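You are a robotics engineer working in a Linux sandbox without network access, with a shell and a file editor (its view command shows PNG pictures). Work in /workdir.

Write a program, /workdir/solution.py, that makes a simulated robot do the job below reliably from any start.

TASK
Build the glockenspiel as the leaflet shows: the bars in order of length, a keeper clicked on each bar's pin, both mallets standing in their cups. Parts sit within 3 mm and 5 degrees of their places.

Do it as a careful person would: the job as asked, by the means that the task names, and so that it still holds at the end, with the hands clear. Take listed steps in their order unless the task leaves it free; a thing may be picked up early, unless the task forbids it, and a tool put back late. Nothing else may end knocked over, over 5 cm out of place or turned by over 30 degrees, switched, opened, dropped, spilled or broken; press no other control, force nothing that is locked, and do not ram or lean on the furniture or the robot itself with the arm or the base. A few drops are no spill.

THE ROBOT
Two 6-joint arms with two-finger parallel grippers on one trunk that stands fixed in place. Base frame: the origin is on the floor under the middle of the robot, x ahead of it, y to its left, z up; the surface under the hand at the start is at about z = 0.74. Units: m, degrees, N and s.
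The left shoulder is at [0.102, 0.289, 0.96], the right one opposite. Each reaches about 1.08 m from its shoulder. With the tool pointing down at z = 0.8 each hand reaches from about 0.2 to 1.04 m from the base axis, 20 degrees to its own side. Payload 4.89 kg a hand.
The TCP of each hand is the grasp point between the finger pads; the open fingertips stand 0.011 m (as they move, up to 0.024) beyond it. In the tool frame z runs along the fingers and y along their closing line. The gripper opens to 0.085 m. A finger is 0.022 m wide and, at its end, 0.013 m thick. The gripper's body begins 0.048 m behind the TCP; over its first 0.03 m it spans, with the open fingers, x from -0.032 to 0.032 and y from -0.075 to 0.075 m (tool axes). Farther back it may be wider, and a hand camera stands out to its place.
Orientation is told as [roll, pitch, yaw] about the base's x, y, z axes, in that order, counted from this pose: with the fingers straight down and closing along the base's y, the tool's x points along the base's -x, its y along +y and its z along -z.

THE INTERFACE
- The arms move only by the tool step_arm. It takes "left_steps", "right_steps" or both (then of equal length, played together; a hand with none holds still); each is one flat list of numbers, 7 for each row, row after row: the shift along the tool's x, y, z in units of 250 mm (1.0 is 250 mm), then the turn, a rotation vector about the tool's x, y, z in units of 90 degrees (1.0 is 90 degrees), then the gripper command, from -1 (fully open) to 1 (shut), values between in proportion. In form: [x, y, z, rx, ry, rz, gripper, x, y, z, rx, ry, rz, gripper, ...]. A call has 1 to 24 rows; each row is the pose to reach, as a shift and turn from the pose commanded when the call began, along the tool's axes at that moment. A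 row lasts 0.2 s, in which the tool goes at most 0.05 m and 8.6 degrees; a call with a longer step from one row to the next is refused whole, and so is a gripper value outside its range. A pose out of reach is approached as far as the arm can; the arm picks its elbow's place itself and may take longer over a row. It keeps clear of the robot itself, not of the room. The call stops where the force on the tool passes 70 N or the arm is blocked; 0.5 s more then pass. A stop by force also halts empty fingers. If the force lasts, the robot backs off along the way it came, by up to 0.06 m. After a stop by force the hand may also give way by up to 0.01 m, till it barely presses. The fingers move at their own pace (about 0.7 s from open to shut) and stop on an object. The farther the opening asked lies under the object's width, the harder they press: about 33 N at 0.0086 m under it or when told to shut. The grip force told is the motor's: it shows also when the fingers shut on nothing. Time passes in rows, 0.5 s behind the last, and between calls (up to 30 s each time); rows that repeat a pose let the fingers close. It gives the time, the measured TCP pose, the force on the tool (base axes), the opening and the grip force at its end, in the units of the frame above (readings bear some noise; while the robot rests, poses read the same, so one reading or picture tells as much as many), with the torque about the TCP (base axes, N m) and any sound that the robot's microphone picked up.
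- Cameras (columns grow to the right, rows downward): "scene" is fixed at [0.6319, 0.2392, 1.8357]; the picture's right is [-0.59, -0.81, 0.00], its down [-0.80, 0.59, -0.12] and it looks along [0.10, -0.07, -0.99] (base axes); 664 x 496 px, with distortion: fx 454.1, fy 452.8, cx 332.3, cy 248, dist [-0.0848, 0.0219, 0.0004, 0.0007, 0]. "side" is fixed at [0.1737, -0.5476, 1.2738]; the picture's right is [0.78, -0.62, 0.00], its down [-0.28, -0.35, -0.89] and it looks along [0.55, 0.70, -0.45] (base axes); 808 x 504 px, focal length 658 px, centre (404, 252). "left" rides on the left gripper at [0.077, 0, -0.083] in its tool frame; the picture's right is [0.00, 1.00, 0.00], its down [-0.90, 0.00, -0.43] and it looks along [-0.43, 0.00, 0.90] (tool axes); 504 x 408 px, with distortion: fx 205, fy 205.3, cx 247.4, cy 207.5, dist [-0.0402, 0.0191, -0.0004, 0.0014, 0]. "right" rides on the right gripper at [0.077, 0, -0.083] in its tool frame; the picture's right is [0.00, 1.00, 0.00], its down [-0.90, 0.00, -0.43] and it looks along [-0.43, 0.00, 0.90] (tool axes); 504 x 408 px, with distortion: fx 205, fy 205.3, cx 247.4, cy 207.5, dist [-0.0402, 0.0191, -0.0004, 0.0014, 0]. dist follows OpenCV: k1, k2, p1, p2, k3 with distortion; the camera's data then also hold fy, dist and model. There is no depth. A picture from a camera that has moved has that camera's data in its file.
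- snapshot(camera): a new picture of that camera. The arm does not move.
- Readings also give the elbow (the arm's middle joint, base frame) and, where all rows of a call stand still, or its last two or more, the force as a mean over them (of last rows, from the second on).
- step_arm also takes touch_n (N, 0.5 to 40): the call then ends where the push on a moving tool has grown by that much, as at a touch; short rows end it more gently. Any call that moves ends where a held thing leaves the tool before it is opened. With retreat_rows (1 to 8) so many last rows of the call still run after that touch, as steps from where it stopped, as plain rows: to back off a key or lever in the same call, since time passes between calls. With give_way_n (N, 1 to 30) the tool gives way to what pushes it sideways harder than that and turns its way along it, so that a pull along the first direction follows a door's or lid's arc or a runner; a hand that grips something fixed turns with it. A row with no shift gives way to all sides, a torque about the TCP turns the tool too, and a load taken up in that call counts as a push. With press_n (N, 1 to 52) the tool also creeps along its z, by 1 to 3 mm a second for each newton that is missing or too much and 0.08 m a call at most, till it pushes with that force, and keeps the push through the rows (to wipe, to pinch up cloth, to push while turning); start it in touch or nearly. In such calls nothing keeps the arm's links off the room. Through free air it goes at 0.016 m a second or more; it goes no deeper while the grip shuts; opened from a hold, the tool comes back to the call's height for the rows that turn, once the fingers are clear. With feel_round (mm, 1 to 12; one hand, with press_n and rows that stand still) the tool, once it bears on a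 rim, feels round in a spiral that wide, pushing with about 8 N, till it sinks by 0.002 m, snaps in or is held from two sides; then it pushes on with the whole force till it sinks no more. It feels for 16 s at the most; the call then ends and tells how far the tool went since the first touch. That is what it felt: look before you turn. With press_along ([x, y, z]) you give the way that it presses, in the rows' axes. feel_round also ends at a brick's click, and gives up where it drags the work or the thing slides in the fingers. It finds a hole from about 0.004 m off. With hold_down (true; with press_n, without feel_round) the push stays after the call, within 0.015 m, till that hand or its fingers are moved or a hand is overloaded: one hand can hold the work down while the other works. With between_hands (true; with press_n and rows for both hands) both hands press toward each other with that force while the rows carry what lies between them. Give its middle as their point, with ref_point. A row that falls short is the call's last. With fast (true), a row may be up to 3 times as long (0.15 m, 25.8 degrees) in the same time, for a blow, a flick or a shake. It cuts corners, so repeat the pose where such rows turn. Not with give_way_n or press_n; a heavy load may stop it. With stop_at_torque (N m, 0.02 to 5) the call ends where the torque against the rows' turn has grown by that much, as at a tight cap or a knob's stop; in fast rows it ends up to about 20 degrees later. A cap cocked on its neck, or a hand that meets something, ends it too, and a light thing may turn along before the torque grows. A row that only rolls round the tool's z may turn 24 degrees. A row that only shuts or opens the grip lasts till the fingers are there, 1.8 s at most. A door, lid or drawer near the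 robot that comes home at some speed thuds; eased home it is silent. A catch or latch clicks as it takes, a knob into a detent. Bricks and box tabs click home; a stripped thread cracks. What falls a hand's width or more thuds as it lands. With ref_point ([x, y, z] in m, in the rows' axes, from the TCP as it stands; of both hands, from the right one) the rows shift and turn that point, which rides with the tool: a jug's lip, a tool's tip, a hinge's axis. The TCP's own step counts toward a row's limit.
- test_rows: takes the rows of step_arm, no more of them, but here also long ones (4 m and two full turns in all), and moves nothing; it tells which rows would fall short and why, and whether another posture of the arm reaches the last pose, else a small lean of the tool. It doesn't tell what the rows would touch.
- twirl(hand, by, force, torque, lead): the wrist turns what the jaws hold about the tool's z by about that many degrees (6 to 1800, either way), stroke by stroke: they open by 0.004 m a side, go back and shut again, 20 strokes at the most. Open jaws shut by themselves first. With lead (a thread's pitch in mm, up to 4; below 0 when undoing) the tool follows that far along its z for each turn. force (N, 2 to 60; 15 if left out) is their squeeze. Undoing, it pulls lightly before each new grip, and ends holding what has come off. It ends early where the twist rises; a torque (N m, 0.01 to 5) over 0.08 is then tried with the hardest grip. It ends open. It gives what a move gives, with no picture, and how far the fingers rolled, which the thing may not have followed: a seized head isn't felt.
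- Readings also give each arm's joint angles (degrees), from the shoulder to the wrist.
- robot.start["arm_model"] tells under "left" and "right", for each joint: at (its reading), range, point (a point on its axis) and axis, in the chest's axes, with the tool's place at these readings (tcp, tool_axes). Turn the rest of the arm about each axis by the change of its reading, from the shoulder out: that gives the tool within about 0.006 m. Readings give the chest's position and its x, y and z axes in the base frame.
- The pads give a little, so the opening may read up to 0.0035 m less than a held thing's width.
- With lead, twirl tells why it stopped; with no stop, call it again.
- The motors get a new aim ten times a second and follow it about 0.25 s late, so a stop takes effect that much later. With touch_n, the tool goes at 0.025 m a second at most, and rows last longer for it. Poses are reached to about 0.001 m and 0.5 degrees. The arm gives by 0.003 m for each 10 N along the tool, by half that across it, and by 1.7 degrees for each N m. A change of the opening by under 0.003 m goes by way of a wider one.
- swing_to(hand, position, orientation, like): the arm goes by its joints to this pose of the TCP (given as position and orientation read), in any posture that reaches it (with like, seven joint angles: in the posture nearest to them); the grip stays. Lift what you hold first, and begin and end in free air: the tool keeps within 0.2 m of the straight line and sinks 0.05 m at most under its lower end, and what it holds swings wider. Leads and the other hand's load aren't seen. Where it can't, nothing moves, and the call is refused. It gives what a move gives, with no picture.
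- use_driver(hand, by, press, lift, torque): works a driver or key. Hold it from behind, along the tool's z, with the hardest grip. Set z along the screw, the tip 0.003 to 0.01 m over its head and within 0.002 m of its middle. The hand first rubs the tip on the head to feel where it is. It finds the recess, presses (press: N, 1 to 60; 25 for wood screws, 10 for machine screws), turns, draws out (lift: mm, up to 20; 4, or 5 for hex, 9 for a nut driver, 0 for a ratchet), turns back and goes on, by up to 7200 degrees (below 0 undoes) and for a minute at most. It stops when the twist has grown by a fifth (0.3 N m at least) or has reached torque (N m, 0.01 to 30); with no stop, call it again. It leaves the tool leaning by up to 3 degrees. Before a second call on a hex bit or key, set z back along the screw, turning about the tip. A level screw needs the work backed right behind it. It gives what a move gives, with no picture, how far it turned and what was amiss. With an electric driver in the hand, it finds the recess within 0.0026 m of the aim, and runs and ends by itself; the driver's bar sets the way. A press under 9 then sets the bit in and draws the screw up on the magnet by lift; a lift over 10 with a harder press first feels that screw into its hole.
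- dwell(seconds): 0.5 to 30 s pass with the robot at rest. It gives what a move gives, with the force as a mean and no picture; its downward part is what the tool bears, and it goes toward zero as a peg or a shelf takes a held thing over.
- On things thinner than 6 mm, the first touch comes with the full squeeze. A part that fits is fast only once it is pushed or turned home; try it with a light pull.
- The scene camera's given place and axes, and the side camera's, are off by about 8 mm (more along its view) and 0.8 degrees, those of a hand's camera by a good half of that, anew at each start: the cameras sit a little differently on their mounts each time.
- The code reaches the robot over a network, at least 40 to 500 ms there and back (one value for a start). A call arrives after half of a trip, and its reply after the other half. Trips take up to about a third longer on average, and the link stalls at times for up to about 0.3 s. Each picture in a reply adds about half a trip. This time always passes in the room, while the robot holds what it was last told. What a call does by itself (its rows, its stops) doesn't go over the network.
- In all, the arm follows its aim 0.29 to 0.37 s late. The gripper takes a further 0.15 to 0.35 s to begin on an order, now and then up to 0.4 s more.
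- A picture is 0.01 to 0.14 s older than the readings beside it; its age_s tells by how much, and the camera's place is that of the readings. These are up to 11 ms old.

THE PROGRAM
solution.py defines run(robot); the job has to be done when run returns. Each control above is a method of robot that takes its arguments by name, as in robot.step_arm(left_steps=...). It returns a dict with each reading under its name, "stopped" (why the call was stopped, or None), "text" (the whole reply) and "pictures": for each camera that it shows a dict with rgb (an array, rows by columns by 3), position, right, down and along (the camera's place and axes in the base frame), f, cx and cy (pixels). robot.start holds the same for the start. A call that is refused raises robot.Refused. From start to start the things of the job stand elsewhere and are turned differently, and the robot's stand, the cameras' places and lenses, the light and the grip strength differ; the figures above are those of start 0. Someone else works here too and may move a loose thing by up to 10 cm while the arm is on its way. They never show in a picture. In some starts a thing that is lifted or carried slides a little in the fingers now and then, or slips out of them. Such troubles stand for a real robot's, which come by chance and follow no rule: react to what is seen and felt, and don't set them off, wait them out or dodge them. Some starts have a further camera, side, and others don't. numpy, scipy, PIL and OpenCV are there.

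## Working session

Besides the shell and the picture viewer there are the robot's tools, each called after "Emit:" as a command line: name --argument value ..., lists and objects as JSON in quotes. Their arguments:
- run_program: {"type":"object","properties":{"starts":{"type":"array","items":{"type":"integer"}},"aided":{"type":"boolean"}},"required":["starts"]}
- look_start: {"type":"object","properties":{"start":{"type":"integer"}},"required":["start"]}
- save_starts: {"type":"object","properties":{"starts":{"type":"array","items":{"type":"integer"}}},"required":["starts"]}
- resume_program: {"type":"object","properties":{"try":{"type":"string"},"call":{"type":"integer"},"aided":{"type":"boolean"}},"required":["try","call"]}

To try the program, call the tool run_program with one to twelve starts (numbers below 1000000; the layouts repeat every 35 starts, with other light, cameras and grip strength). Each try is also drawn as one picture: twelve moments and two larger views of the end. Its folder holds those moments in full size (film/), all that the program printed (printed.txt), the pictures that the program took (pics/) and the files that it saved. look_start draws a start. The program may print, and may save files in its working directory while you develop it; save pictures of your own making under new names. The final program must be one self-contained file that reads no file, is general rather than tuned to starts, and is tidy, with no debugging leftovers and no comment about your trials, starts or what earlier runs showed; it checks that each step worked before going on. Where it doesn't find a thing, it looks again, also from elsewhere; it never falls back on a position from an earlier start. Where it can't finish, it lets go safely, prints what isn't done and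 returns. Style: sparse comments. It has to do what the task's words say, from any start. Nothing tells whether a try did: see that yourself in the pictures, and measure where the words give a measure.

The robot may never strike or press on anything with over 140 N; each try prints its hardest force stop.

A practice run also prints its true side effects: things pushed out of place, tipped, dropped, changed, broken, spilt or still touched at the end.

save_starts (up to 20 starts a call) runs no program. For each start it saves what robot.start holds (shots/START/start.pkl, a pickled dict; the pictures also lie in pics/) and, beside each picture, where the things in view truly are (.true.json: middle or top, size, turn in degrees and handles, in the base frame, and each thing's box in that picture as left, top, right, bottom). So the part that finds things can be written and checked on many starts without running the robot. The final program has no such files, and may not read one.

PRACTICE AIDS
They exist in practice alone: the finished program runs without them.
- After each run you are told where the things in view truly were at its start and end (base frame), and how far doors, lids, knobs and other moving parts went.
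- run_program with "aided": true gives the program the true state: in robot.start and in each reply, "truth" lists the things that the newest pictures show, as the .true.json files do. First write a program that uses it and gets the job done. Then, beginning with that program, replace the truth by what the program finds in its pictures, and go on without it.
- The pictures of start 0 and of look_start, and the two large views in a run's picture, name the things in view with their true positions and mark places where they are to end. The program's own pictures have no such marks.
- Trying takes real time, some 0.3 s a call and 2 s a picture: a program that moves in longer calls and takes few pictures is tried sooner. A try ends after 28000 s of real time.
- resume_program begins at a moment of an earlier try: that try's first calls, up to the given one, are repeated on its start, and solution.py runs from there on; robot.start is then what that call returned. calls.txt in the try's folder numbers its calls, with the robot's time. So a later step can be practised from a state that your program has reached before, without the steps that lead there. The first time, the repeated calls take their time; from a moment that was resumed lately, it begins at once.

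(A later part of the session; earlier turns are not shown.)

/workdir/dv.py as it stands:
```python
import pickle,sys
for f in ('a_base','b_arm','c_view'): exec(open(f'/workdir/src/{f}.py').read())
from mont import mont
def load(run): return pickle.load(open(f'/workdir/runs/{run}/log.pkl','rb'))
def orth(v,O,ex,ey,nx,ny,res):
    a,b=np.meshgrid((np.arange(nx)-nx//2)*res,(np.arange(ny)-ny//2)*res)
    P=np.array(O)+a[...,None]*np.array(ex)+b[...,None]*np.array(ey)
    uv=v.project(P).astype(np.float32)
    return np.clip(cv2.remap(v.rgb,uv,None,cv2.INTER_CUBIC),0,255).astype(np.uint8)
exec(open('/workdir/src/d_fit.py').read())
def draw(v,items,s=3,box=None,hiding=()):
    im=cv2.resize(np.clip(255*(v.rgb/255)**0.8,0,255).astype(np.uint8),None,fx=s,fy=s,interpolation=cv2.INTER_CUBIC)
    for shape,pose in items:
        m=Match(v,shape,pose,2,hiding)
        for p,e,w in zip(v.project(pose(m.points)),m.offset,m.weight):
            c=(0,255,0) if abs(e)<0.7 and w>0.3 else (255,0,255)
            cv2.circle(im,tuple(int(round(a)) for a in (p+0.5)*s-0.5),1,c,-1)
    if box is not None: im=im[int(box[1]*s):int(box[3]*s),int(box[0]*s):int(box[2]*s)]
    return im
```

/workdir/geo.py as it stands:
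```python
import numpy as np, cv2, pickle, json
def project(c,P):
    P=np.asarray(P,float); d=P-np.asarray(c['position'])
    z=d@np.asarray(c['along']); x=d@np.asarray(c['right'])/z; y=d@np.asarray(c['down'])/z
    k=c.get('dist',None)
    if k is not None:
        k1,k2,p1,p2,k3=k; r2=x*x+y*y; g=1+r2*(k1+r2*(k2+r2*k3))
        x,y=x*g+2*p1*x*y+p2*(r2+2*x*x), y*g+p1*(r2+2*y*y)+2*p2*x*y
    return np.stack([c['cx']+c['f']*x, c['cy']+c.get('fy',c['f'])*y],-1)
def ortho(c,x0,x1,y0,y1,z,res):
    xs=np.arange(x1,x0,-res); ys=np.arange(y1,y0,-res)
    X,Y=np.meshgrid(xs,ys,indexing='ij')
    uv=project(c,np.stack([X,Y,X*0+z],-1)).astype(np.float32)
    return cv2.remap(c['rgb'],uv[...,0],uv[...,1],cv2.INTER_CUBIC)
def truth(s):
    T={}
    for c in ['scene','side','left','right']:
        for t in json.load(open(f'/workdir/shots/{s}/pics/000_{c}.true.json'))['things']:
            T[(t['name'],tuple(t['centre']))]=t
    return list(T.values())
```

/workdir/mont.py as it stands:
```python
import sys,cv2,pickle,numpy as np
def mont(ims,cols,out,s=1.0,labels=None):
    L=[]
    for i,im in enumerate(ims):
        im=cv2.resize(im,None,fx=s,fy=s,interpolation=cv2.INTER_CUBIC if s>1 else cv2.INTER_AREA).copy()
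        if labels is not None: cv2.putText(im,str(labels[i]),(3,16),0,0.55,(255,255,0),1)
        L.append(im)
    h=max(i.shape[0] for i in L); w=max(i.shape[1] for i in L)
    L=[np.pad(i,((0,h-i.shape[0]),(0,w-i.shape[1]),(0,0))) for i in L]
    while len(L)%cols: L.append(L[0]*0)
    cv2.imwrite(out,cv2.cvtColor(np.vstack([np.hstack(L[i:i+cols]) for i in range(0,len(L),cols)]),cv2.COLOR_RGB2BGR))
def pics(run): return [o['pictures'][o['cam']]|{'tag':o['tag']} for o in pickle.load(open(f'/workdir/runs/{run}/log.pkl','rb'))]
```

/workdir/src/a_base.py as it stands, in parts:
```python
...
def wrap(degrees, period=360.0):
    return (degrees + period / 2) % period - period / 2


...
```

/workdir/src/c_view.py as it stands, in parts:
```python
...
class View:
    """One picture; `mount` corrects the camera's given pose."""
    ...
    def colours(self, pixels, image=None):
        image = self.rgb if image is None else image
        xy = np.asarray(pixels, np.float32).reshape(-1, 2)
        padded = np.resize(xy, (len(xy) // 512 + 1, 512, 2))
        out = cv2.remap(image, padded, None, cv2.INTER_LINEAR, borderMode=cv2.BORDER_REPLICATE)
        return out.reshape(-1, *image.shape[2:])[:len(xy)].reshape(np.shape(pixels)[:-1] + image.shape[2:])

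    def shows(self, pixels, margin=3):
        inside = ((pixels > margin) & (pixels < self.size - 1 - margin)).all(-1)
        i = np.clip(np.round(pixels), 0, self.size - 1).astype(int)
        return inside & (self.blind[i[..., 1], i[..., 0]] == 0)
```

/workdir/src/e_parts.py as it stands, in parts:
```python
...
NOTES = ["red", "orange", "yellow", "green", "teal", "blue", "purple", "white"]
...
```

Emit:
run_program --starts '[0,1,3,8,10,16,18,27,28,32,33,34]' --aided true

```text
start 0: the program ran to its end; ended at 63 s after 29 calls; force stops 0; side effects: none; picture: runs/011_start0/film.png
truly, at the start (base frame, m): glockenspiel frame middle [0.655, 0.271, 0.772], turned -90.0 degrees; red felt rail middle [0.78, 0.275, 0.767], turned -90.0 degrees; green felt rail middle [0.833, 0.275, 0.762], turned -90.0 degrees; red note bar middle [0.66, -0.079, 0.764], turned -90.0 degrees; orange note bar middle [0.66, 0.035, 0.764], turned -90.0 degrees; yellow note bar middle [0.66, -0.136, 0.764], turned -90.0 degrees; green note bar middle [0.66, -0.022, 0.764], turned -90.0 degrees; teal note bar middle [0.838, -0.022, 0.764], turned -90.0 degrees; blue note bar middle [0.838, -0.136, 0.764], turned -90.0 degrees; purple note bar middle [0.838, 0.035, 0.764], turned -90.0 degrees; white note bar middle [0.838, -0.079, 0.764], turned -90.0 degrees; mallet middle [0.741, -0.197, 0.767], turned -90.0 degrees; mallet middle [0.741, -0.247, 0.767], turned -90.0 degrees; bar keeper middle [0.878, 0.217, 0.758], turned -83.0 degrees; bar keeper middle [0.951, 0.413, 0.746], turned -105.0 degrees; bar keeper middle [0.874, 0.13, 0.758], turned 109.0 degrees
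truly, at the end (base frame, m): glockenspiel frame middle [0.655, 0.271, 0.772], turned -90.0 degrees; red felt rail middle [0.78, 0.275, 0.767], turned -90.0 degrees; green felt rail middle [0.833, 0.275, 0.762], turned -90.0 degrees; red note bar middle [0.66, -0.079, 0.764], turned -90.0 degrees; orange note bar middle [0.66, 0.035, 0.764], turned -90.0 degrees; yellow note bar middle [0.66, -0.136, 0.764], turned -90.0 degrees; green note bar middle [0.66, -0.022, 0.764], turned -90.0 degrees; teal note bar middle [0.838, -0.022, 0.764], turned -90.0 degrees; blue note bar middle [0.838, -0.136, 0.764], turned -90.0 degrees; purple note bar middle [0.838, 0.035, 0.764], turned -90.0 degrees; white note bar middle [0.838, -0.079, 0.764], turned -90.0 degrees; mallet middle [0.741, -0.197, 0.767], turned -90.0 degrees; mallet middle [0.741, -0.247, 0.767], turned -90.0 degrees; bar keeper middle [0.878, 0.217, 0.758], turned -83.0 degrees; bar keeper middle [0.951, 0.413, 0.746], turned -105.0 degrees; bar keeper middle [0.874, 0.13, 0.758], turned 109.0 degrees

start 1: the program ran to its end; ended at 51 s after 29 calls; force stops 0; side effects: none; picture: runs/011_start1/film.png
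truly, at the start (base frame, m): glockenspiel frame middle [0.655, 0.171, 0.772], turned -90.0 degrees; red felt rail middle [0.78, 0.175, 0.767], turned -90.0 degrees; green felt rail middle [0.833, 0.175, 0.762], turned -90.0 degrees; red note bar middle [0.66, -0.179, 0.764], turned -90.0 degrees; orange note bar middle [0.66, -0.065, 0.764], turned -90.0 degrees; yellow note bar middle [0.66, -0.236, 0.764], turned -90.0 degrees; green note bar middle [0.66, -0.122, 0.764], turned -90.0 degrees; teal note bar middle [0.838, -0.122, 0.764], turned -90.0 degrees; blue note bar middle [0.838, -0.236, 0.764], turned -90.0 degrees; purple note bar middle [0.838, -0.065, 0.764], turned -90.0 degrees; white note bar middle [0.838, -0.179, 0.764], turned -90.0 degrees; mallet middle [0.741, -0.297, 0.767], turned -90.0 degrees; mallet middle [0.741, -0.347, 0.767], turned -90.0 degrees; bar keeper middle [0.904, 0.271, 0.758], turned -87.0 degrees; bar keeper middle [0.927, 0.063, 0.746], turned 88.0 degrees; bar keeper middle [0.744, 0.143, 0.758], turned 70.0 degrees
truly, at the end (base frame, m): glockenspiel frame middle [0.655, 0.171, 0.772], turned -90.0 degrees; red felt rail middle [0.78, 0.175, 0.767], turned -90.0 degrees; green felt rail middle [0.833, 0.175, 0.762], turned -90.0 degrees; red note bar middle [0.66, -0.179, 0.764], turned -90.0 degrees; orange note bar middle [0.66, -0.065, 0.764], turned -90.0 degrees; yellow note bar middle [0.66, -0.236, 0.764], turned -90.0 degrees; green note bar middle [0.66, -0.122, 0.764], turned -90.0 degrees; teal note bar middle [0.838, -0.122, 0.764], turned -90.0 degrees; blue note bar middle [0.838, -0.236, 0.764], turned -90.0 degrees; purple note bar middle [0.838, -0.065, 0.764], turned -90.0 degrees; white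 note bar middle [0.838, -0.179, 0.764], turned -90.0 degrees; mallet middle [0.741, -0.297, 0.767], turned -90.0 degrees; mallet middle [0.741, -0.347, 0.767], turned -90.0 degrees; bar keeper middle [0.904, 0.271, 0.758], turned -87.0 degrees; bar keeper middle [0.927, 0.063, 0.746], turned 88.0 degrees; bar keeper middle [0.744, 0.143, 0.758], turned 70.0 degrees

start 3: the program ran to its end; ended at 47 s after 29 calls; force stops 0; side effects: none; picture: runs/011_start3/film.png
truly, at the start (base frame, m): glockenspiel frame middle [0.643, 0.322, 0.772], turned -90.0 degrees; red felt rail middle [0.768, 0.326, 0.767], turned -90.0 degrees; green felt rail middle [0.821, 0.326, 0.762], turned -90.0 degrees; red note bar middle [0.649, -0.028, 0.764], turned -90.0 degrees; orange note bar middle [0.649, 0.086, 0.764], turned -90.0 degrees; yellow note bar middle [0.649, -0.085, 0.764], turned -90.0 degrees; green note bar middle [0.649, 0.029, 0.764], turned -90.0 degrees; teal note bar middle [0.827, 0.029, 0.764], turned -90.0 degrees; blue note bar middle [0.827, -0.085, 0.764], turned -90.0 degrees; purple note bar middle [0.827, 0.086, 0.764], turned -90.0 degrees; white note bar middle [0.827, -0.028, 0.764], turned -90.0 degrees; mallet middle [0.731, -0.146, 0.767], turned -90.0 degrees; mallet middle [0.731, -0.196, 0.767], turned -90.0 degrees; bar keeper middle [0.881, 0.377, 0.758], turned 94.0 degrees; bar keeper middle [0.852, 0.123, 0.758], turned -68.0 degrees; bar keeper middle [0.937, 0.462, 0.746], turned -164.0 degrees
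truly, at the end (base frame, m): glockenspiel frame middle [0.643, 0.322, 0.772], turned -90.0 degrees; red felt rail middle [0.768, 0.326, 0.767], turned -90.0 degrees; green felt rail middle [0.821, 0.326, 0.762], turned -90.0 degrees; red note bar middle [0.649, -0.028, 0.764], turned -90.0 degrees; orange note bar middle [0.649, 0.086, 0.764], turned -90.0 degrees; yellow note bar middle [0.649, -0.085, 0.764], turned -90.0 degrees; green note bar middle [0.649, 0.029, 0.764], turned -90.0 degrees; teal note bar middle [0.827, 0.029, 0.764], turned -90.0 degrees; blue note bar middle [0.827, -0.085, 0.764], turned -90.0 degrees; purple note bar middle [0.827, 0.086, 0.764], turned -90.0 degrees; white note bar middle [0.827, -0.028, 0.764], turned -90.0 degrees; mallet middle [0.731, -0.146, 0.767], turned -90.0 degrees; mallet middle [0.731, -0.196, 0.767], turned -90.0 degrees; bar keeper middle [0.881, 0.377, 0.758], turned 94.0 degrees; bar keeper middle [0.852, 0.123, 0.758], turned -68.0 degrees; bar keeper middle [0.937, 0.462, 0.746], turned -164.0 degrees

start 8: the program ran to its end; ended at 52 s after 29 calls; force stops 0; side effects: none; picture: runs/011_start8/film.png
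truly, at the start (base frame, m): glockenspiel frame middle [0.705, 0.271, 0.772], turned -90.0 degrees; red felt rail middle [0.812, 0.262, 0.767], turned -84.0 degrees; green felt rail middle [0.883, 0.275, 0.762], turned -90.0 degrees; red note bar middle [0.71, -0.079, 0.764], turned -90.0 degrees; orange note bar middle [0.71, 0.035, 0.764], turned -90.0 degrees; yellow note bar middle [0.71, -0.136, 0.764], turned -90.0 degrees; green note bar middle [0.71, -0.022, 0.764], turned -90.0 degrees; teal note bar middle [0.888, -0.022, 0.764], turned -90.0 degrees; blue note bar middle [0.888, -0.136, 0.764], turned -90.0 degrees; purple note bar middle [0.888, 0.035, 0.764], turned -90.0 degrees; white note bar middle [0.888, -0.079, 0.764], turned -90.0 degrees; mallet middle [0.791, -0.197, 0.767], turned -90.0 degrees; mallet middle [0.791, -0.247, 0.767], turned -90.0 degrees; bar keeper middle [0.98, 0.419, 0.746], turned 98.0 degrees; bar keeper middle [0.976, 0.061, 0.746], turned 129.0 degrees; bar keeper middle [1.038, 0.429, 0.746], turned -29.0 degrees
truly, at the end (base frame, m): glockenspiel frame middle [0.705, 0.271, 0.772], turned -90.0 degrees; red felt rail middle [0.812, 0.262, 0.767], turned -84.0 degrees; green felt rail middle [0.883, 0.275, 0.762], turned -90.0 degrees; red note bar middle [0.71, -0.079, 0.764], turned -90.0 degrees; orange note bar middle [0.71, 0.035, 0.764], turned -90.0 degrees; yellow note bar middle [0.71, -0.136, 0.764], turned -90.0 degrees; green note bar middle [0.71, -0.022, 0.764], turned -90.0 degrees; teal note bar middle [0.888, -0.022, 0.764], turned -90.0 degrees; blue note bar middle [0.888, -0.136, 0.764], turned -90.0 degrees; purple note bar middle [0.888, 0.035, 0.764], turned -90.0 degrees; white note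 bar middle [0.888, -0.079, 0.764], turned -90.0 degrees; mallet middle [0.791, -0.197, 0.767], turned -90.0 degrees; mallet middle [0.791, -0.247, 0.767], turned -90.0 degrees; bar keeper middle [0.98, 0.419, 0.746], turned 98.0 degrees; bar keeper middle [0.835, 0.478, 0.746], turned -91.0 degrees; bar keeper middle [0.976, 0.061, 0.746], turned 129.0 degrees

start 10: the program ran to its end; ended at 49 s after 29 calls; force stops 0; side effects: none; picture: runs/011_start10/film.png
truly, at the start (base frame, m): glockenspiel frame middle [0.655, 0.171, 0.772], turned -90.0 degrees; red felt rail middle [0.78, 0.175, 0.767], turned -90.0 degrees; green felt rail middle [0.833, 0.175, 0.762], turned -90.0 degrees; red note bar middle [0.66, -0.179, 0.764], turned -90.0 degrees; orange note bar middle [0.66, -0.065, 0.764], turned -90.0 degrees; yellow note bar middle [0.66, -0.236, 0.764], turned -90.0 degrees; green note bar middle [0.66, -0.122, 0.764], turned -90.0 degrees; teal note bar middle [0.838, -0.122, 0.764], turned -90.0 degrees; blue note bar middle [0.838, -0.236, 0.764], turned -90.0 degrees; purple note bar middle [0.838, -0.065, 0.764], turned -90.0 degrees; white note bar middle [0.838, -0.179, 0.764], turned -90.0 degrees; mallet middle [0.741, -0.297, 0.767], turned -90.0 degrees; mallet middle [0.741, -0.347, 0.767], turned -90.0 degrees; bar keeper middle [0.878, 0.288, 0.758], turned 28.0 degrees; bar keeper middle [0.937, 0.114, 0.746], turned -52.0 degrees; bar keeper middle [1.003, 0.358, 0.746], turned -131.0 degrees
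truly, at the end (base frame, m): glockenspiel frame middle [0.655, 0.171, 0.772], turned -90.0 degrees; red felt rail middle [0.78, 0.175, 0.767], turned -90.0 degrees; green felt rail middle [0.833, 0.175, 0.762], turned -90.0 degrees; red note bar middle [0.66, -0.179, 0.764], turned -90.0 degrees; orange note bar middle [0.66, -0.065, 0.764], turned -90.0 degrees; yellow note bar middle [0.66, -0.236, 0.764], turned -90.0 degrees; green note bar middle [0.66, -0.122, 0.764], turned -90.0 degrees; teal note bar middle [0.838, -0.122, 0.764], turned -90.0 degrees; blue note bar middle [0.838, -0.236, 0.764], turned -90.0 degrees; purple note bar middle [0.838, -0.065, 0.764], turned -90.0 degrees; white note bar middle [0.838, -0.179, 0.764], turned -90.0 degrees; mallet middle [0.741, -0.297, 0.767], turned -90.0 degrees; mallet middle [0.741, -0.347, 0.767], turned -90.0 degrees; bar keeper middle [0.878, 0.288, 0.758], turned 28.0 degrees; bar keeper middle [0.937, 0.114, 0.746], turned -52.0 degrees; bar keeper middle [1.003, 0.358, 0.746], turned -131.0 degrees

start 16: the program ran to its end; ended at 53 s after 29 calls; force stops 0; side effects: none; picture: runs/011_start16/film.png
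truly, at the start (base frame, m): glockenspiel frame middle [0.668, 0.192, 0.772], turned -88.0 degrees; red felt rail middle [0.78, 0.175, 0.767], turned -90.0 degrees; green felt rail middle [0.833, 0.175, 0.762], turned -90.0 degrees; red note bar middle [0.66, -0.179, 0.764], turned -90.0 degrees; orange note bar middle [0.66, -0.065, 0.764], turned -90.0 degrees; yellow note bar middle [0.66, -0.236, 0.764], turned -90.0 degrees; green note bar middle [0.66, -0.122, 0.764], turned -90.0 degrees; teal note bar middle [0.838, -0.122, 0.764], turned -90.0 degrees; blue note bar middle [0.838, -0.236, 0.764], turned -90.0 degrees; purple note bar middle [0.838, -0.065, 0.764], turned -90.0 degrees; white note bar middle [0.838, -0.179, 0.764], turned -90.0 degrees; mallet middle [0.741, -0.297, 0.767], turned -90.0 degrees; mallet middle [0.741, -0.347, 0.767], turned -90.0 degrees; bar keeper middle [0.875, 0.118, 0.758], turned 175.0 degrees; bar keeper middle [0.78, 0.355, 0.758], turned 140.0 degrees; bar keeper middle [0.927, 0.35, 0.746], turned -89.0 degrees
truly, at the end (base frame, m): glockenspiel frame middle [0.668, 0.192, 0.772], turned -88.0 degrees; red felt rail middle [0.78, 0.175, 0.767], turned -90.0 degrees; green felt rail middle [0.833, 0.175, 0.762], turned -90.0 degrees; red note bar middle [0.66, -0.179, 0.764], turned -90.0 degrees; orange note bar middle [0.66, -0.065, 0.764], turned -90.0 degrees; yellow note bar middle [0.66, -0.236, 0.764], turned -90.0 degrees; green note bar middle [0.66, -0.122, 0.764], turned -90.0 degrees; teal note bar middle [0.838, -0.122, 0.764], turned -90.0 degrees; blue note bar middle [0.838, -0.236, 0.764], turned -90.0 degrees; purple note bar middle [0.838, -0.065, 0.764], turned -90.0 degrees; white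 note bar middle [0.838, -0.179, 0.764], turned -90.0 degrees; mallet middle [0.741, -0.297, 0.767], turned -90.0 degrees; mallet middle [0.741, -0.347, 0.767], turned -90.0 degrees; bar keeper middle [0.875, 0.118, 0.758], turned 175.0 degrees; bar keeper middle [0.78, 0.355, 0.758], turned 140.0 degrees; bar keeper middle [0.927, 0.35, 0.746], turned -89.0 degrees

start 18: the program ran to its end; ended at 56 s after 29 calls; force stops 0; side effects: none; picture: runs/011_start18/film.png
truly, at the start (base frame, m): glockenspiel frame middle [0.642, 0.248, 0.772], turned -90.0 degrees; red felt rail middle [0.78, 0.225, 0.767], turned -90.0 degrees; green felt rail middle [0.833, 0.225, 0.762], turned -90.0 degrees; red note bar middle [0.66, -0.129, 0.764], turned -90.0 degrees; orange note bar middle [0.66, -0.015, 0.764], turned -90.0 degrees; yellow note bar middle [0.66, -0.186, 0.764], turned -90.0 degrees; green note bar middle [0.66, -0.072, 0.764], turned -90.0 degrees; teal note bar middle [0.838, -0.072, 0.764], turned -90.0 degrees; blue note bar middle [0.838, -0.186, 0.764], turned -90.0 degrees; purple note bar middle [0.838, -0.015, 0.764], turned -90.0 degrees; white note bar middle [0.838, -0.129, 0.764], turned -90.0 degrees; mallet middle [0.741, -0.247, 0.767], turned -90.0 degrees; mallet middle [0.741, -0.297, 0.767], turned -90.0 degrees; bar keeper middle [0.959, 0.355, 0.746], turned -89.0 degrees; bar keeper middle [0.929, 0.347, 0.746], turned -90.0 degrees; bar keeper middle [0.731, 0.132, 0.758], turned 170.0 degrees
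truly, at the end (base frame, m): glockenspiel frame middle [0.642, 0.248, 0.772], turned -90.0 degrees; red felt rail middle [0.78, 0.225, 0.767], turned -90.0 degrees; green felt rail middle [0.833, 0.225, 0.762], turned -90.0 degrees; red note bar middle [0.66, -0.129, 0.764], turned -90.0 degrees; orange note bar middle [0.66, -0.015, 0.764], turned -90.0 degrees; yellow note bar middle [0.66, -0.186, 0.764], turned -90.0 degrees; green note bar middle [0.66, -0.072, 0.764], turned -90.0 degrees; teal note bar middle [0.838, -0.072, 0.764], turned -90.0 degrees; blue note bar middle [0.838, -0.186, 0.764], turned -90.0 degrees; purple note bar middle [0.838, -0.015, 0.764], turned -90.0 degrees; white note bar middle [0.838, -0.129, 0.764], turned -90.0 degrees; mallet middle [0.741, -0.247, 0.767], turned -90.0 degrees; mallet middle [0.741, -0.297, 0.767], turned -90.0 degrees; bar keeper middle [0.959, 0.355, 0.746], turned -89.0 degrees; bar keeper middle [0.929, 0.347, 0.746], turned -90.0 degrees; bar keeper middle [0.731, 0.132, 0.758], turned 170.0 degrees

start 27: the program ran to its end; ended at 58 s after 29 calls; force stops 0; side effects: none; picture: runs/011_start27/film.png
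truly, at the start (base frame, m): glockenspiel frame middle [0.655, 0.271, 0.772], turned -90.0 degrees; red felt rail middle [0.78, 0.275, 0.767], turned -90.0 degrees; green felt rail middle [0.833, 0.275, 0.762], turned -90.0 degrees; red note bar middle [0.66, -0.079, 0.764], turned -90.0 degrees; orange note bar middle [0.66, 0.035, 0.764], turned -90.0 degrees; yellow note bar middle [0.66, -0.136, 0.764], turned -90.0 degrees; green note bar middle [0.66, -0.022, 0.764], turned -90.0 degrees; teal note bar middle [0.838, -0.022, 0.764], turned -90.0 degrees; blue note bar middle [0.838, -0.136, 0.764], turned -90.0 degrees; purple note bar middle [0.838, 0.035, 0.764], turned -90.0 degrees; white note bar middle [0.838, -0.079, 0.764], turned -90.0 degrees; mallet middle [0.741, -0.197, 0.767], turned -90.0 degrees; mallet middle [0.741, -0.247, 0.767], turned -90.0 degrees; bar keeper middle [0.959, 0.344, 0.748], turned -95.0 degrees; bar keeper middle [0.748, 0.273, 0.758], turned -167.0 degrees; bar keeper middle [0.752, 0.445, 0.758], turned 84.0 degrees
truly, at the end (base frame, m): glockenspiel frame middle [0.655, 0.271, 0.772], turned -90.0 degrees; red felt rail middle [0.78, 0.275, 0.767], turned -90.0 degrees; green felt rail middle [0.833, 0.275, 0.762], turned -90.0 degrees; red note bar middle [0.66, -0.079, 0.764], turned -90.0 degrees; orange note bar middle [0.66, 0.035, 0.764], turned -90.0 degrees; yellow note bar middle [0.66, -0.136, 0.764], turned -90.0 degrees; green note bar middle [0.66, -0.022, 0.764], turned -90.0 degrees; teal note bar middle [0.838, -0.022, 0.764], turned -90.0 degrees; blue note bar middle [0.838, -0.136, 0.764], turned -90.0 degrees; purple note bar middle [0.838, 0.035, 0.764], turned -90.0 degrees; white note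 bar middle [0.838, -0.079, 0.764], turned -90.0 degrees; mallet middle [0.741, -0.197, 0.767], turned -90.0 degrees; mallet middle [0.741, -0.247, 0.767], turned -90.0 degrees; bar keeper middle [0.959, 0.344, 0.748], turned -95.0 degrees; bar keeper middle [0.748, 0.273, 0.758], turned -167.0 degrees; bar keeper middle [0.752, 0.445, 0.758], turned 84.0 degrees

start 28: the program ran to its end; ended at 50 s after 29 calls; force stops 0; side effects: none; picture: runs/011_start28/film.png
truly, at the start (base frame, m): glockenspiel frame middle [0.641, 0.243, 0.772], turned -95.0 degrees; red felt rail middle [0.78, 0.225, 0.767], turned -90.0 degrees; green felt rail middle [0.833, 0.225, 0.762], turned -90.0 degrees; red note bar middle [0.66, -0.129, 0.764], turned -90.0 degrees; orange note bar middle [0.66, -0.015, 0.764], turned -90.0 degrees; yellow note bar middle [0.66, -0.186, 0.764], turned -90.0 degrees; green note bar middle [0.66, -0.072, 0.764], turned -90.0 degrees; teal note bar middle [0.838, -0.072, 0.764], turned -90.0 degrees; blue note bar middle [0.838, -0.186, 0.764], turned -90.0 degrees; purple note bar middle [0.838, -0.015, 0.764], turned -90.0 degrees; white note bar middle [0.838, -0.129, 0.764], turned -90.0 degrees; mallet middle [0.741, -0.247, 0.767], turned -90.0 degrees; mallet middle [0.741, -0.297, 0.767], turned -90.0 degrees; bar keeper middle [0.863, 0.366, 0.758], turned 160.0 degrees; bar keeper middle [1.006, 0.32, 0.746], turned -15.0 degrees; bar keeper middle [0.837, 0.41, 0.758], turned 3.0 degrees
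truly, at the end (base frame, m): glockenspiel frame middle [0.641, 0.243, 0.772], turned -95.0 degrees; red felt rail middle [0.78, 0.225, 0.767], turned -90.0 degrees; green felt rail middle [0.833, 0.225, 0.762], turned -90.0 degrees; red note bar middle [0.66, -0.129, 0.764], turned -90.0 degrees; orange note bar middle [0.66, -0.015, 0.764], turned -90.0 degrees; yellow note bar middle [0.66, -0.186, 0.764], turned -90.0 degrees; green note bar middle [0.66, -0.072, 0.764], turned -90.0 degrees; teal note bar middle [0.838, -0.072, 0.764], turned -90.0 degrees; blue note bar middle [0.838, -0.186, 0.764], turned -90.0 degrees; purple note bar middle [0.838, -0.015, 0.764], turned -90.0 degrees; white note bar middle [0.838, -0.129, 0.764], turned -90.0 degrees; mallet middle [0.741, -0.247, 0.767], turned -90.0 degrees; mallet middle [0.741, -0.297, 0.767], turned -90.0 degrees; bar keeper middle [0.863, 0.366, 0.758], turned 160.0 degrees; bar keeper middle [1.006, 0.32, 0.746], turned -15.0 degrees; bar keeper middle [0.837, 0.41, 0.758], turned 3.0 degrees

start 32: the program ran to its end; ended at 54 s after 29 calls; force stops 0; side effects: none; picture: runs/011_start32/film.png
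truly, at the start (base frame, m): glockenspiel frame middle [0.655, 0.171, 0.772], turned -90.0 degrees; red felt rail middle [0.78, 0.175, 0.767], turned -90.0 degrees; green felt rail middle [0.833, 0.175, 0.762], turned -90.0 degrees; red note bar middle [0.66, -0.179, 0.764], turned -90.0 degrees; orange note bar middle [0.66, -0.065, 0.764], turned -90.0 degrees; yellow note bar middle [0.66, -0.236, 0.764], turned -90.0 degrees; green note bar middle [0.66, -0.122, 0.764], turned -90.0 degrees; teal note bar middle [0.838, -0.122, 0.764], turned -90.0 degrees; blue note bar middle [0.838, -0.236, 0.764], turned -90.0 degrees; purple note bar middle [0.838, -0.065, 0.764], turned -90.0 degrees; white note bar middle [0.838, -0.179, 0.764], turned -90.0 degrees; mallet middle [0.741, -0.297, 0.767], turned -90.0 degrees; mallet middle [0.741, -0.347, 0.767], turned -90.0 degrees; bar keeper middle [0.927, 0.234, 0.746], turned -78.0 degrees; bar keeper middle [0.744, 0.283, 0.758], turned 136.0 degrees; bar keeper middle [0.936, -0.013, 0.746], turned 91.0 degrees
truly, at the end (base frame, m): glockenspiel frame middle [0.655, 0.171, 0.772], turned -90.0 degrees; red felt rail middle [0.78, 0.175, 0.767], turned -90.0 degrees; green felt rail middle [0.833, 0.175, 0.762], turned -90.0 degrees; red note bar middle [0.66, -0.179, 0.764], turned -90.0 degrees; orange note bar middle [0.66, -0.065, 0.764], turned -90.0 degrees; yellow note bar middle [0.66, -0.236, 0.764], turned -90.0 degrees; green note bar middle [0.66, -0.122, 0.764], turned -90.0 degrees; teal note bar middle [0.838, -0.122, 0.764], turned -90.0 degrees; blue note bar middle [0.838, -0.236, 0.764], turned -90.0 degrees; purple note bar middle [0.838, -0.065, 0.764], turned -90.0 degrees; white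 note bar middle [0.838, -0.179, 0.764], turned -90.0 degrees; mallet middle [0.741, -0.297, 0.767], turned -90.0 degrees; mallet middle [0.741, -0.347, 0.767], turned -90.0 degrees; bar keeper middle [0.927, 0.234, 0.746], turned -78.0 degrees; bar keeper middle [0.744, 0.283, 0.758], turned 136.0 degrees; bar keeper middle [0.936, -0.013, 0.746], turned 91.0 degrees

start 33: the program ran to its end; ended at 52 s after 29 calls; force stops 0; side effects: none; picture: runs/011_start33/film.png
truly, at the start (base frame, m): glockenspiel frame middle [0.705, 0.321, 0.772], turned -90.0 degrees; red felt rail middle [0.83, 0.325, 0.767], turned -90.0 degrees; green felt rail middle [0.883, 0.325, 0.762], turned -90.0 degrees; red note bar middle [0.71, -0.029, 0.764], turned -90.0 degrees; orange note bar middle [0.71, 0.085, 0.764], turned -90.0 degrees; yellow note bar middle [0.71, -0.086, 0.764], turned -90.0 degrees; green note bar middle [0.71, 0.028, 0.764], turned -90.0 degrees; teal note bar middle [0.888, 0.028, 0.764], turned -90.0 degrees; blue note bar middle [0.888, -0.086, 0.764], turned -90.0 degrees; purple note bar middle [0.888, 0.085, 0.764], turned -90.0 degrees; white note bar middle [0.888, -0.029, 0.764], turned -90.0 degrees; mallet middle [0.791, -0.147, 0.767], turned -90.0 degrees; mallet middle [0.791, -0.197, 0.767], turned -90.0 degrees; bar keeper middle [0.85, 0.513, 0.758], turned 61.0 degrees; bar keeper middle [0.987, 0.31, 0.746], turned -179.0 degrees; bar keeper middle [1.003, 0.5, 0.746], turned 12.0 degrees
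truly, at the end (base frame, m): glockenspiel frame middle [0.705, 0.321, 0.772], turned -90.0 degrees; red felt rail middle [0.83, 0.325, 0.767], turned -90.0 degrees; green felt rail middle [0.883, 0.325, 0.762], turned -90.0 degrees; red note bar middle [0.71, -0.029, 0.764], turned -90.0 degrees; orange note bar middle [0.71, 0.085, 0.764], turned -90.0 degrees; yellow note bar middle [0.71, -0.086, 0.764], turned -90.0 degrees; green note bar middle [0.71, 0.028, 0.764], turned -90.0 degrees; teal note bar middle [0.888, 0.028, 0.764], turned -90.0 degrees; blue note bar middle [0.888, -0.086, 0.764], turned -90.0 degrees; purple note bar middle [0.888, 0.085, 0.764], turned -90.0 degrees; white note bar middle [0.888, -0.029, 0.764], turned -90.0 degrees; mallet middle [0.791, -0.147, 0.767], turned -90.0 degrees; mallet middle [0.791, -0.197, 0.767], turned -90.0 degrees; bar keeper middle [0.85, 0.513, 0.758], turned 61.0 degrees; bar keeper middle [0.987, 0.31, 0.746], turned -179.0 degrees; bar keeper middle [1.003, 0.5, 0.746], turned 12.0 degrees

start 34: the program ran to its end; ended at 57 s after 29 calls; force stops 0; side effects: none; picture: runs/011_start34/film.png
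truly, at the start (base frame, m): glockenspiel frame middle [0.705, 0.371, 0.772], turned -90.0 degrees; red felt rail middle [0.83, 0.375, 0.767], turned -90.0 degrees; green felt rail middle [0.883, 0.375, 0.762], turned -90.0 degrees; red note bar middle [0.71, 0.021, 0.764], turned -90.0 degrees; orange note bar middle [0.71, 0.135, 0.764], turned -90.0 degrees; yellow note bar middle [0.71, -0.036, 0.764], turned -90.0 degrees; green note bar middle [0.71, 0.078, 0.764], turned -90.0 degrees; teal note bar middle [0.888, 0.078, 0.764], turned -90.0 degrees; blue note bar middle [0.888, -0.036, 0.764], turned -90.0 degrees; purple note bar middle [0.888, 0.135, 0.764], turned -90.0 degrees; white note bar middle [0.888, 0.021, 0.764], turned -90.0 degrees; mallet middle [0.791, -0.097, 0.767], turned -90.0 degrees; mallet middle [0.791, -0.147, 0.767], turned -90.0 degrees; bar keeper middle [0.796, 0.333, 0.758], turned -101.0 degrees; bar keeper middle [1.047, 0.474, 0.746], turned 121.0 degrees; bar keeper middle [0.938, 0.213, 0.758], turned 80.0 degrees
truly, at the end (base frame, m): glockenspiel frame middle [0.705, 0.371, 0.772], turned -90.0 degrees; red felt rail middle [0.83, 0.375, 0.767], turned -90.0 degrees; green felt rail middle [0.883, 0.375, 0.762], turned -90.0 degrees; red note bar middle [0.71, 0.021, 0.764], turned -90.0 degrees; orange note bar middle [0.71, 0.135, 0.764], turned -90.0 degrees; yellow note bar middle [0.71, -0.036, 0.764], turned -90.0 degrees; green note bar middle [0.71, 0.078, 0.764], turned -90.0 degrees; teal note bar middle [0.888, 0.078, 0.764], turned -90.0 degrees; blue note bar middle [0.888, -0.036, 0.764], turned -90.0 degrees; purple note bar middle [0.888, 0.135, 0.764], turned -90.0 degrees; white note bar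 middle [0.888, 0.021, 0.764], turned -90.0 degrees; mallet middle [0.791, -0.097, 0.767], turned -90.0 degrees; mallet middle [0.791, -0.147, 0.767], turned -90.0 degrees; bar keeper middle [0.796, 0.333, 0.758], turned -101.0 degrees; bar keeper middle [1.047, 0.474, 0.746], turned 121.0 degrees; bar keeper middle [0.938, 0.213, 0.758], turned 80.0 degrees
```

```bash
ls /workdir/runs
```

```text
002_start1
004_start0
005_start17
006_start17
007_start17
008_start17
009_start17
010_start17
011_start0
011_start1
011_start10
011_start16
011_start18
011_start27
011_start28
011_start3
011_start32
011_start33
011_start34
011_start8
```

```bash
cd /workdir; cat runs/011_start*/printed.txt | head -20; python3 - <<'E'
from dv import *
L=load('011_start8')
mont([o['pictures'][o['cam']]['rgb'] for o in L],4,'my/a.png',0.95,range(len(L)))
E
```

```text
(no output)
```

View /workdir/my/a.png

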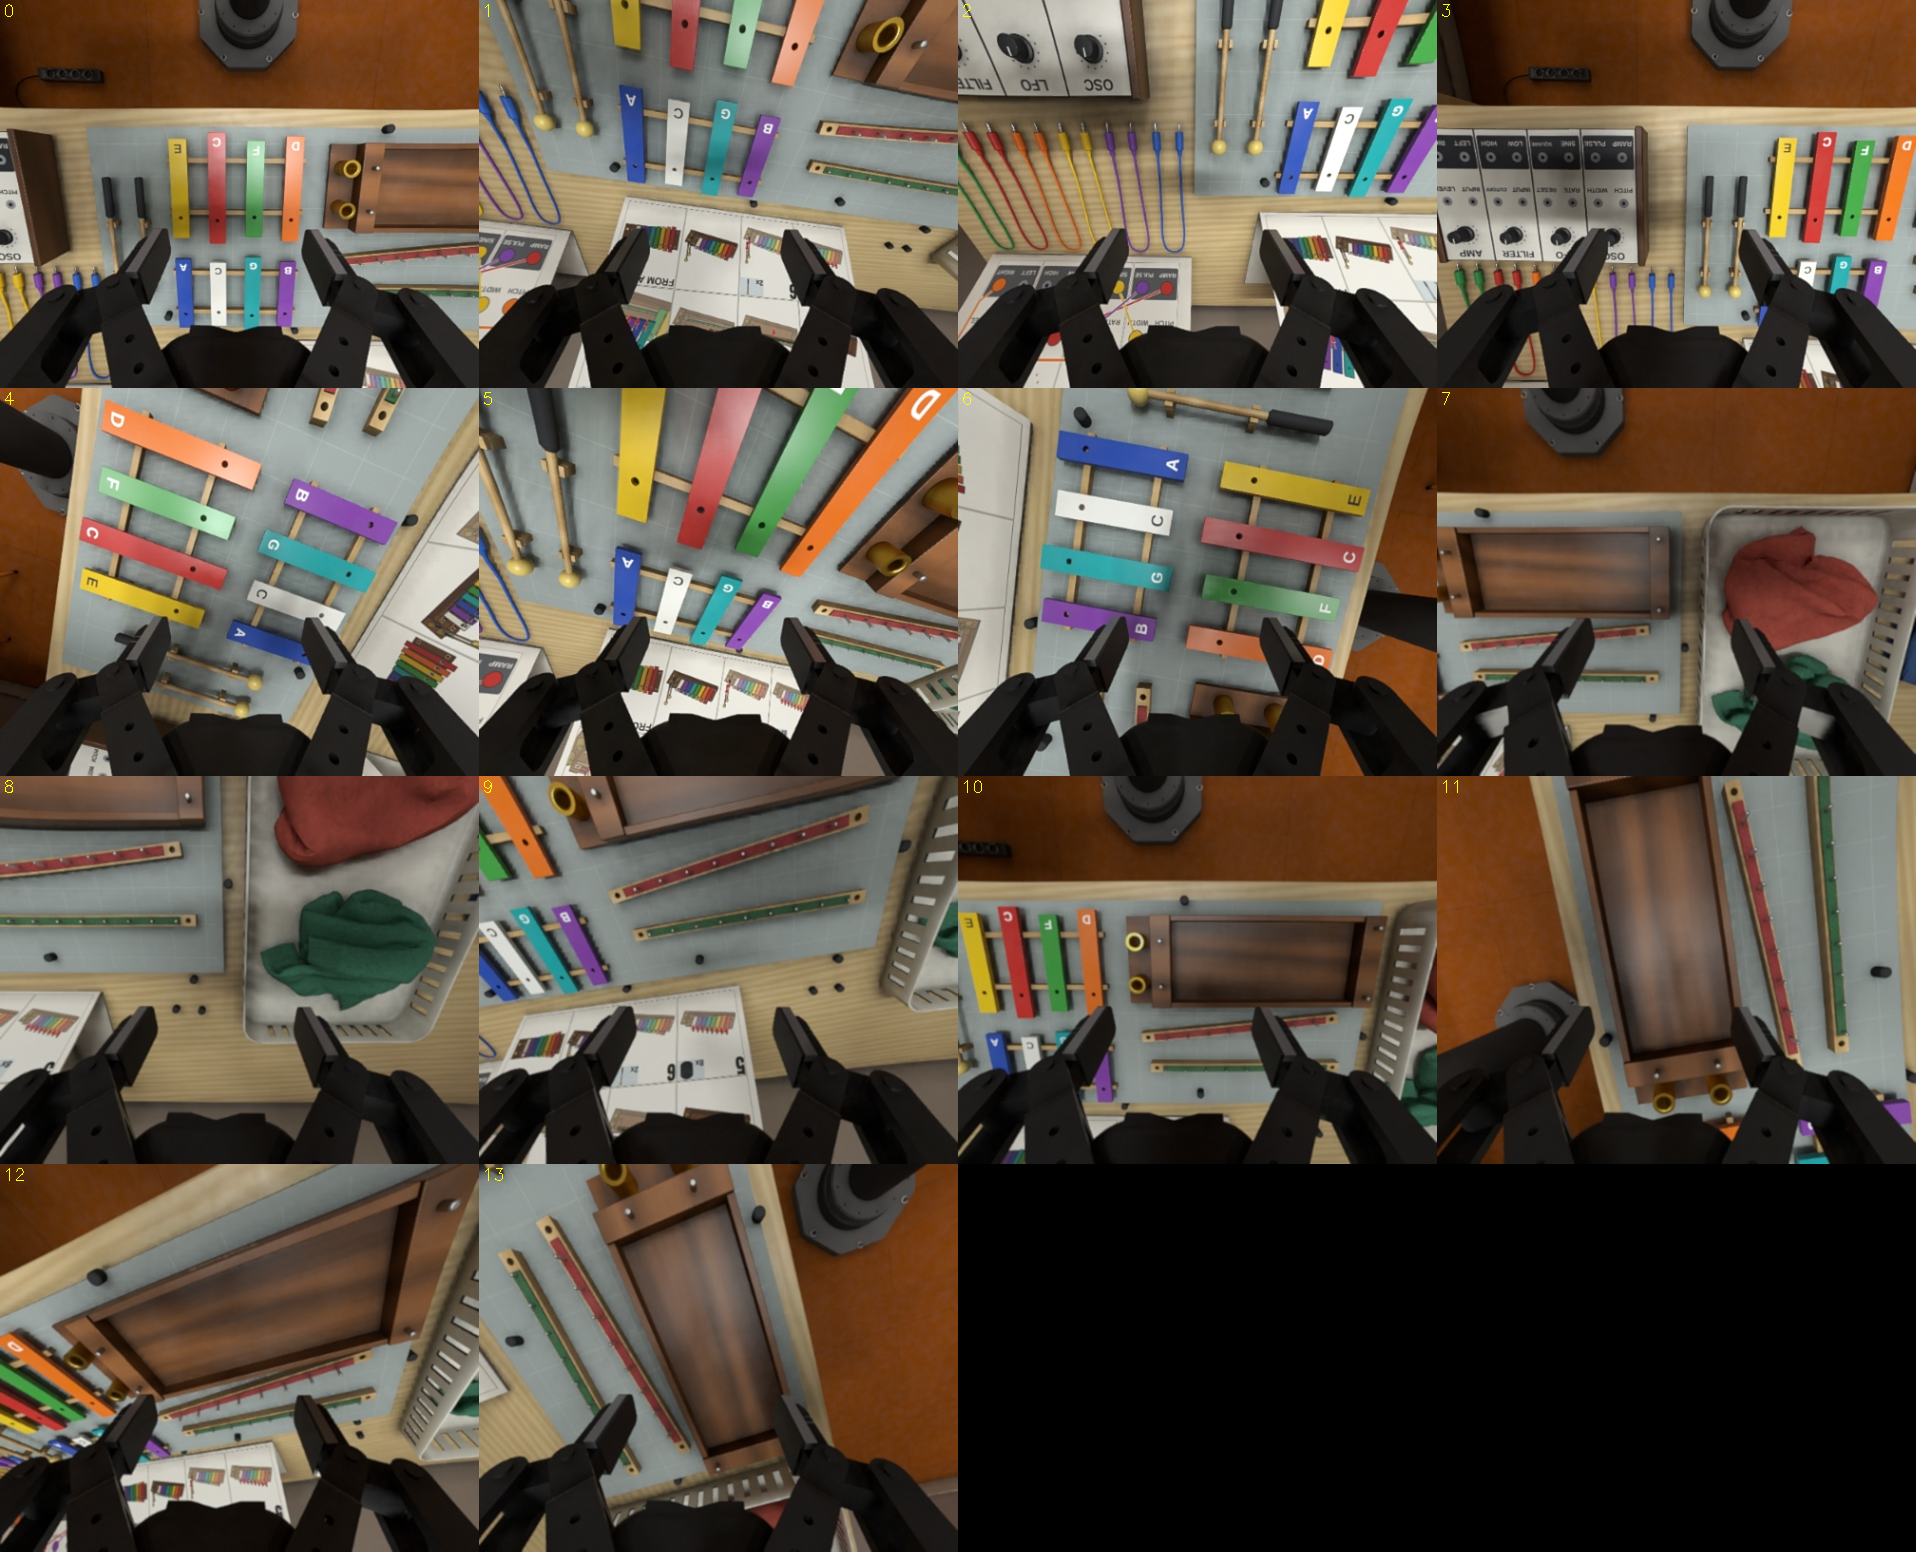

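```bash
cd /workdir; cat > st.py <<'E'
from dv import *
from geo import truth
exec(open('src/e_parts.py').read())
S=[0,1,3,8,10,16,18,27,28,32,33,34]
from collections import defaultdict
D=defaultdict(list)
for s in S:
    L=load(f'011_start{s}'); T={t['name']:np.array(t['centre']) for t in truth(s)}
    b=T['red note bar']; f=T['glockenspiel frame']; row=[]
    for cam in ('left','right'):
        V=[View(o['pictures'][cam]) for o in L if o['cam']==cam]
        def col(p):
            out=[]
            for v in V:
                u=v.project(np.array(p)+np.array([[-.004,0,0],[0,0,0],[.004,0,0],[0,.002,0],[0,-.002,0]]))
                if v.shows(u).all() and u[:,1].max()<235 and abs(u[0,0]-250)<200: out.append(np.median(v.colours(u),0))
            return np.reshape(out,(-1,3))
        mat=np.median(np.vstack([col(b+[dx,dy,-0.012]) for dx,dy in ((0.1,0.17),(0.2,0.17),(0,0.028),(0,-0.028),(0.15,0.5),(0.22,0.4),(0.2,-0.1))]),0); row.append(mat.round())
        items={n:T[n+' note bar'] for n in NOTES}|{'frame':f,'frame2':f+[0,0.1,0],'table':b+[-0.11,0,-0.024],'table2':b+[0.3,0.5,-0.024],'mat':b+[0.1,0.17,-0.012],'mat2':b+[0.22,0.4,-0.012],'rfelt':T['red felt rail'],'gfelt':T['green felt rail'],'ball':b+[0.171,-0.118,0.01],'handle':b+[0.01,-0.118,0.005]}
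        for n,p in items.items():
            for c in col(p): D[n].append(c/mat)
    print(s,row)
for n,c in D.items():
    c=np.array(c); a=c[:,0]-(c[:,1]+c[:,2])/2; b=(c[:,1]-c[:,2])*0.866; h=np.degrees(np.arctan2(b,a)); hm=np.median(h); h=hm+wrap(h-hm)
    q=lambda x,k=2: np.percentile(x,[3,15,50,85,97]).round(k)
    print(n.ljust(7),len(c),'hue',q(h,0),'sat',q(np.hypot(a,b)/c.max(1)),'val',q(c.max(1)))
E
python3 st.py
```

```text
0 [array([161., 155., 136.]), array([146., 144., 133.])]
1 [array([170., 167., 150.]), array([134., 124., 106.])]
3 [array([168., 157., 135.]), array([174., 164., 143.])]
8 [array([137., 142., 138.]), array([146., 154., 152.])]
10 [array([237., 226., 202.]), array([136., 129., 116.])]
16 [array([143., 147., 136.]), array([154., 147., 131.])]
18 [array([168., 165., 148.]), array([141., 143., 139.])]
27 [array([145., 144., 141.]), array([149., 163., 170.])]
28 [array([142., 158., 153.]), array([125., 130., 121.])]
32 [array([181., 176., 159.]), array([150., 137., 120.])]
33 [array([142., 148., 139.]), array([141., 149., 134.])]
34 [array([182., 167., 160.], dtype=float32), array([168., 162., 156.])]
red     65 hue [-3. -1.  0.  1.  2.] sat [0.33 0.4  0.62 0.69 0.73] val [0.91 1.03 1.33 1.49 1.6 ]
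orange  61 hue [12. 18. 22. 25. 30.] sat [0.24 0.37 0.62 0.71 0.76] val [1.25 1.47 1.61 1.76 1.86]
green   66 hue [115. 117. 120. 122. 124.] sat [0.16 0.29 0.32 0.5  0.55] val [0.63 0.85 1.16 1.3  1.5 ]
teal    49 hue [-179. -178. -178. -176. -175.] sat [0.54 0.66 0.68 0.72 0.75] val [0.74 0.91 1.12 1.24 1.39]
purple  36 hue [-83. -81. -79. -78. -77.] sat [0.44 0.47 0.5  0.51 0.53] val [0.88 0.99 1.15 1.33 1.44]
frame   61 hue [11. 15. 18. 21. 22.] sat [0.21 0.24 0.35 0.47 0.48] val [0.63 0.72 0.83 0.93 1.02]
frame2  47 hue [10. 15. 18. 20. 22.] sat [0.19 0.29 0.38 0.43 0.46] val [0.55 0.65 0.73 0.83 0.96]
table   53 hue [ 0. 15. 33. 34. 38.] sat [0.22 0.27 0.3  0.57 0.74] val [0.43 1.06 1.34 1.49 1.56]
table2  28 hue [28. 31. 34. 36. 46.] sat [0.26 0.29 0.31 0.33 0.33] val [0.68 1.03 1.16 1.3  1.46]
mat     73 hue [-221. -177. -129.  -37.   21.] sat [0.   0.   0.01 0.03 0.04] val [0.88 1.04 1.17 1.31 1.39]
mat2    39 hue [-186. -179.  -82.   78.  142.] sat [0.   0.   0.02 0.03 0.07] val [0.71 0.78 1.03 1.17 1.25]
rfelt   46 hue [-2. -1.  0. 18. 27.] sat [0.09 0.28 0.55 0.58 0.61] val [0.61 0.81 1.01 1.15 1.31]
gfelt   47 hue [ 26.  37. 111. 127. 132.] sat [0.16 0.25 0.28 0.32 0.41] val [0.41 0.5  0.62 0.83 1.01]
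yellow  63 hue [44. 45. 47. 49. 59.] sat [0.21 0.52 0.71 0.74 0.77] val [1.07 1.18 1.39 1.65 1.76]
blue    49 hue [-134. -133. -132. -131. -127.] sat [0.39 0.57 0.63 0.64 0.65] val [0.67 0.95 1.21 1.3  1.4 ]
white   60 hue [-153.  -67.    1.   14.   24.] sat [0.02 0.03 0.05 0.07 0.09] val [1.09 1.22 1.57 1.72 1.84]
ball    30 hue [41. 42. 44. 46. 48.] sat [0.26 0.39 0.43 0.46 0.49] val [0.8  1.06 1.39 1.56 1.64]
handle  36 hue [-162. -137.  -62.  -13.   25.] sat [0.02 0.02 0.04 0.06 0.19] val [0.2  0.26 0.34 0.51 0.81]
```

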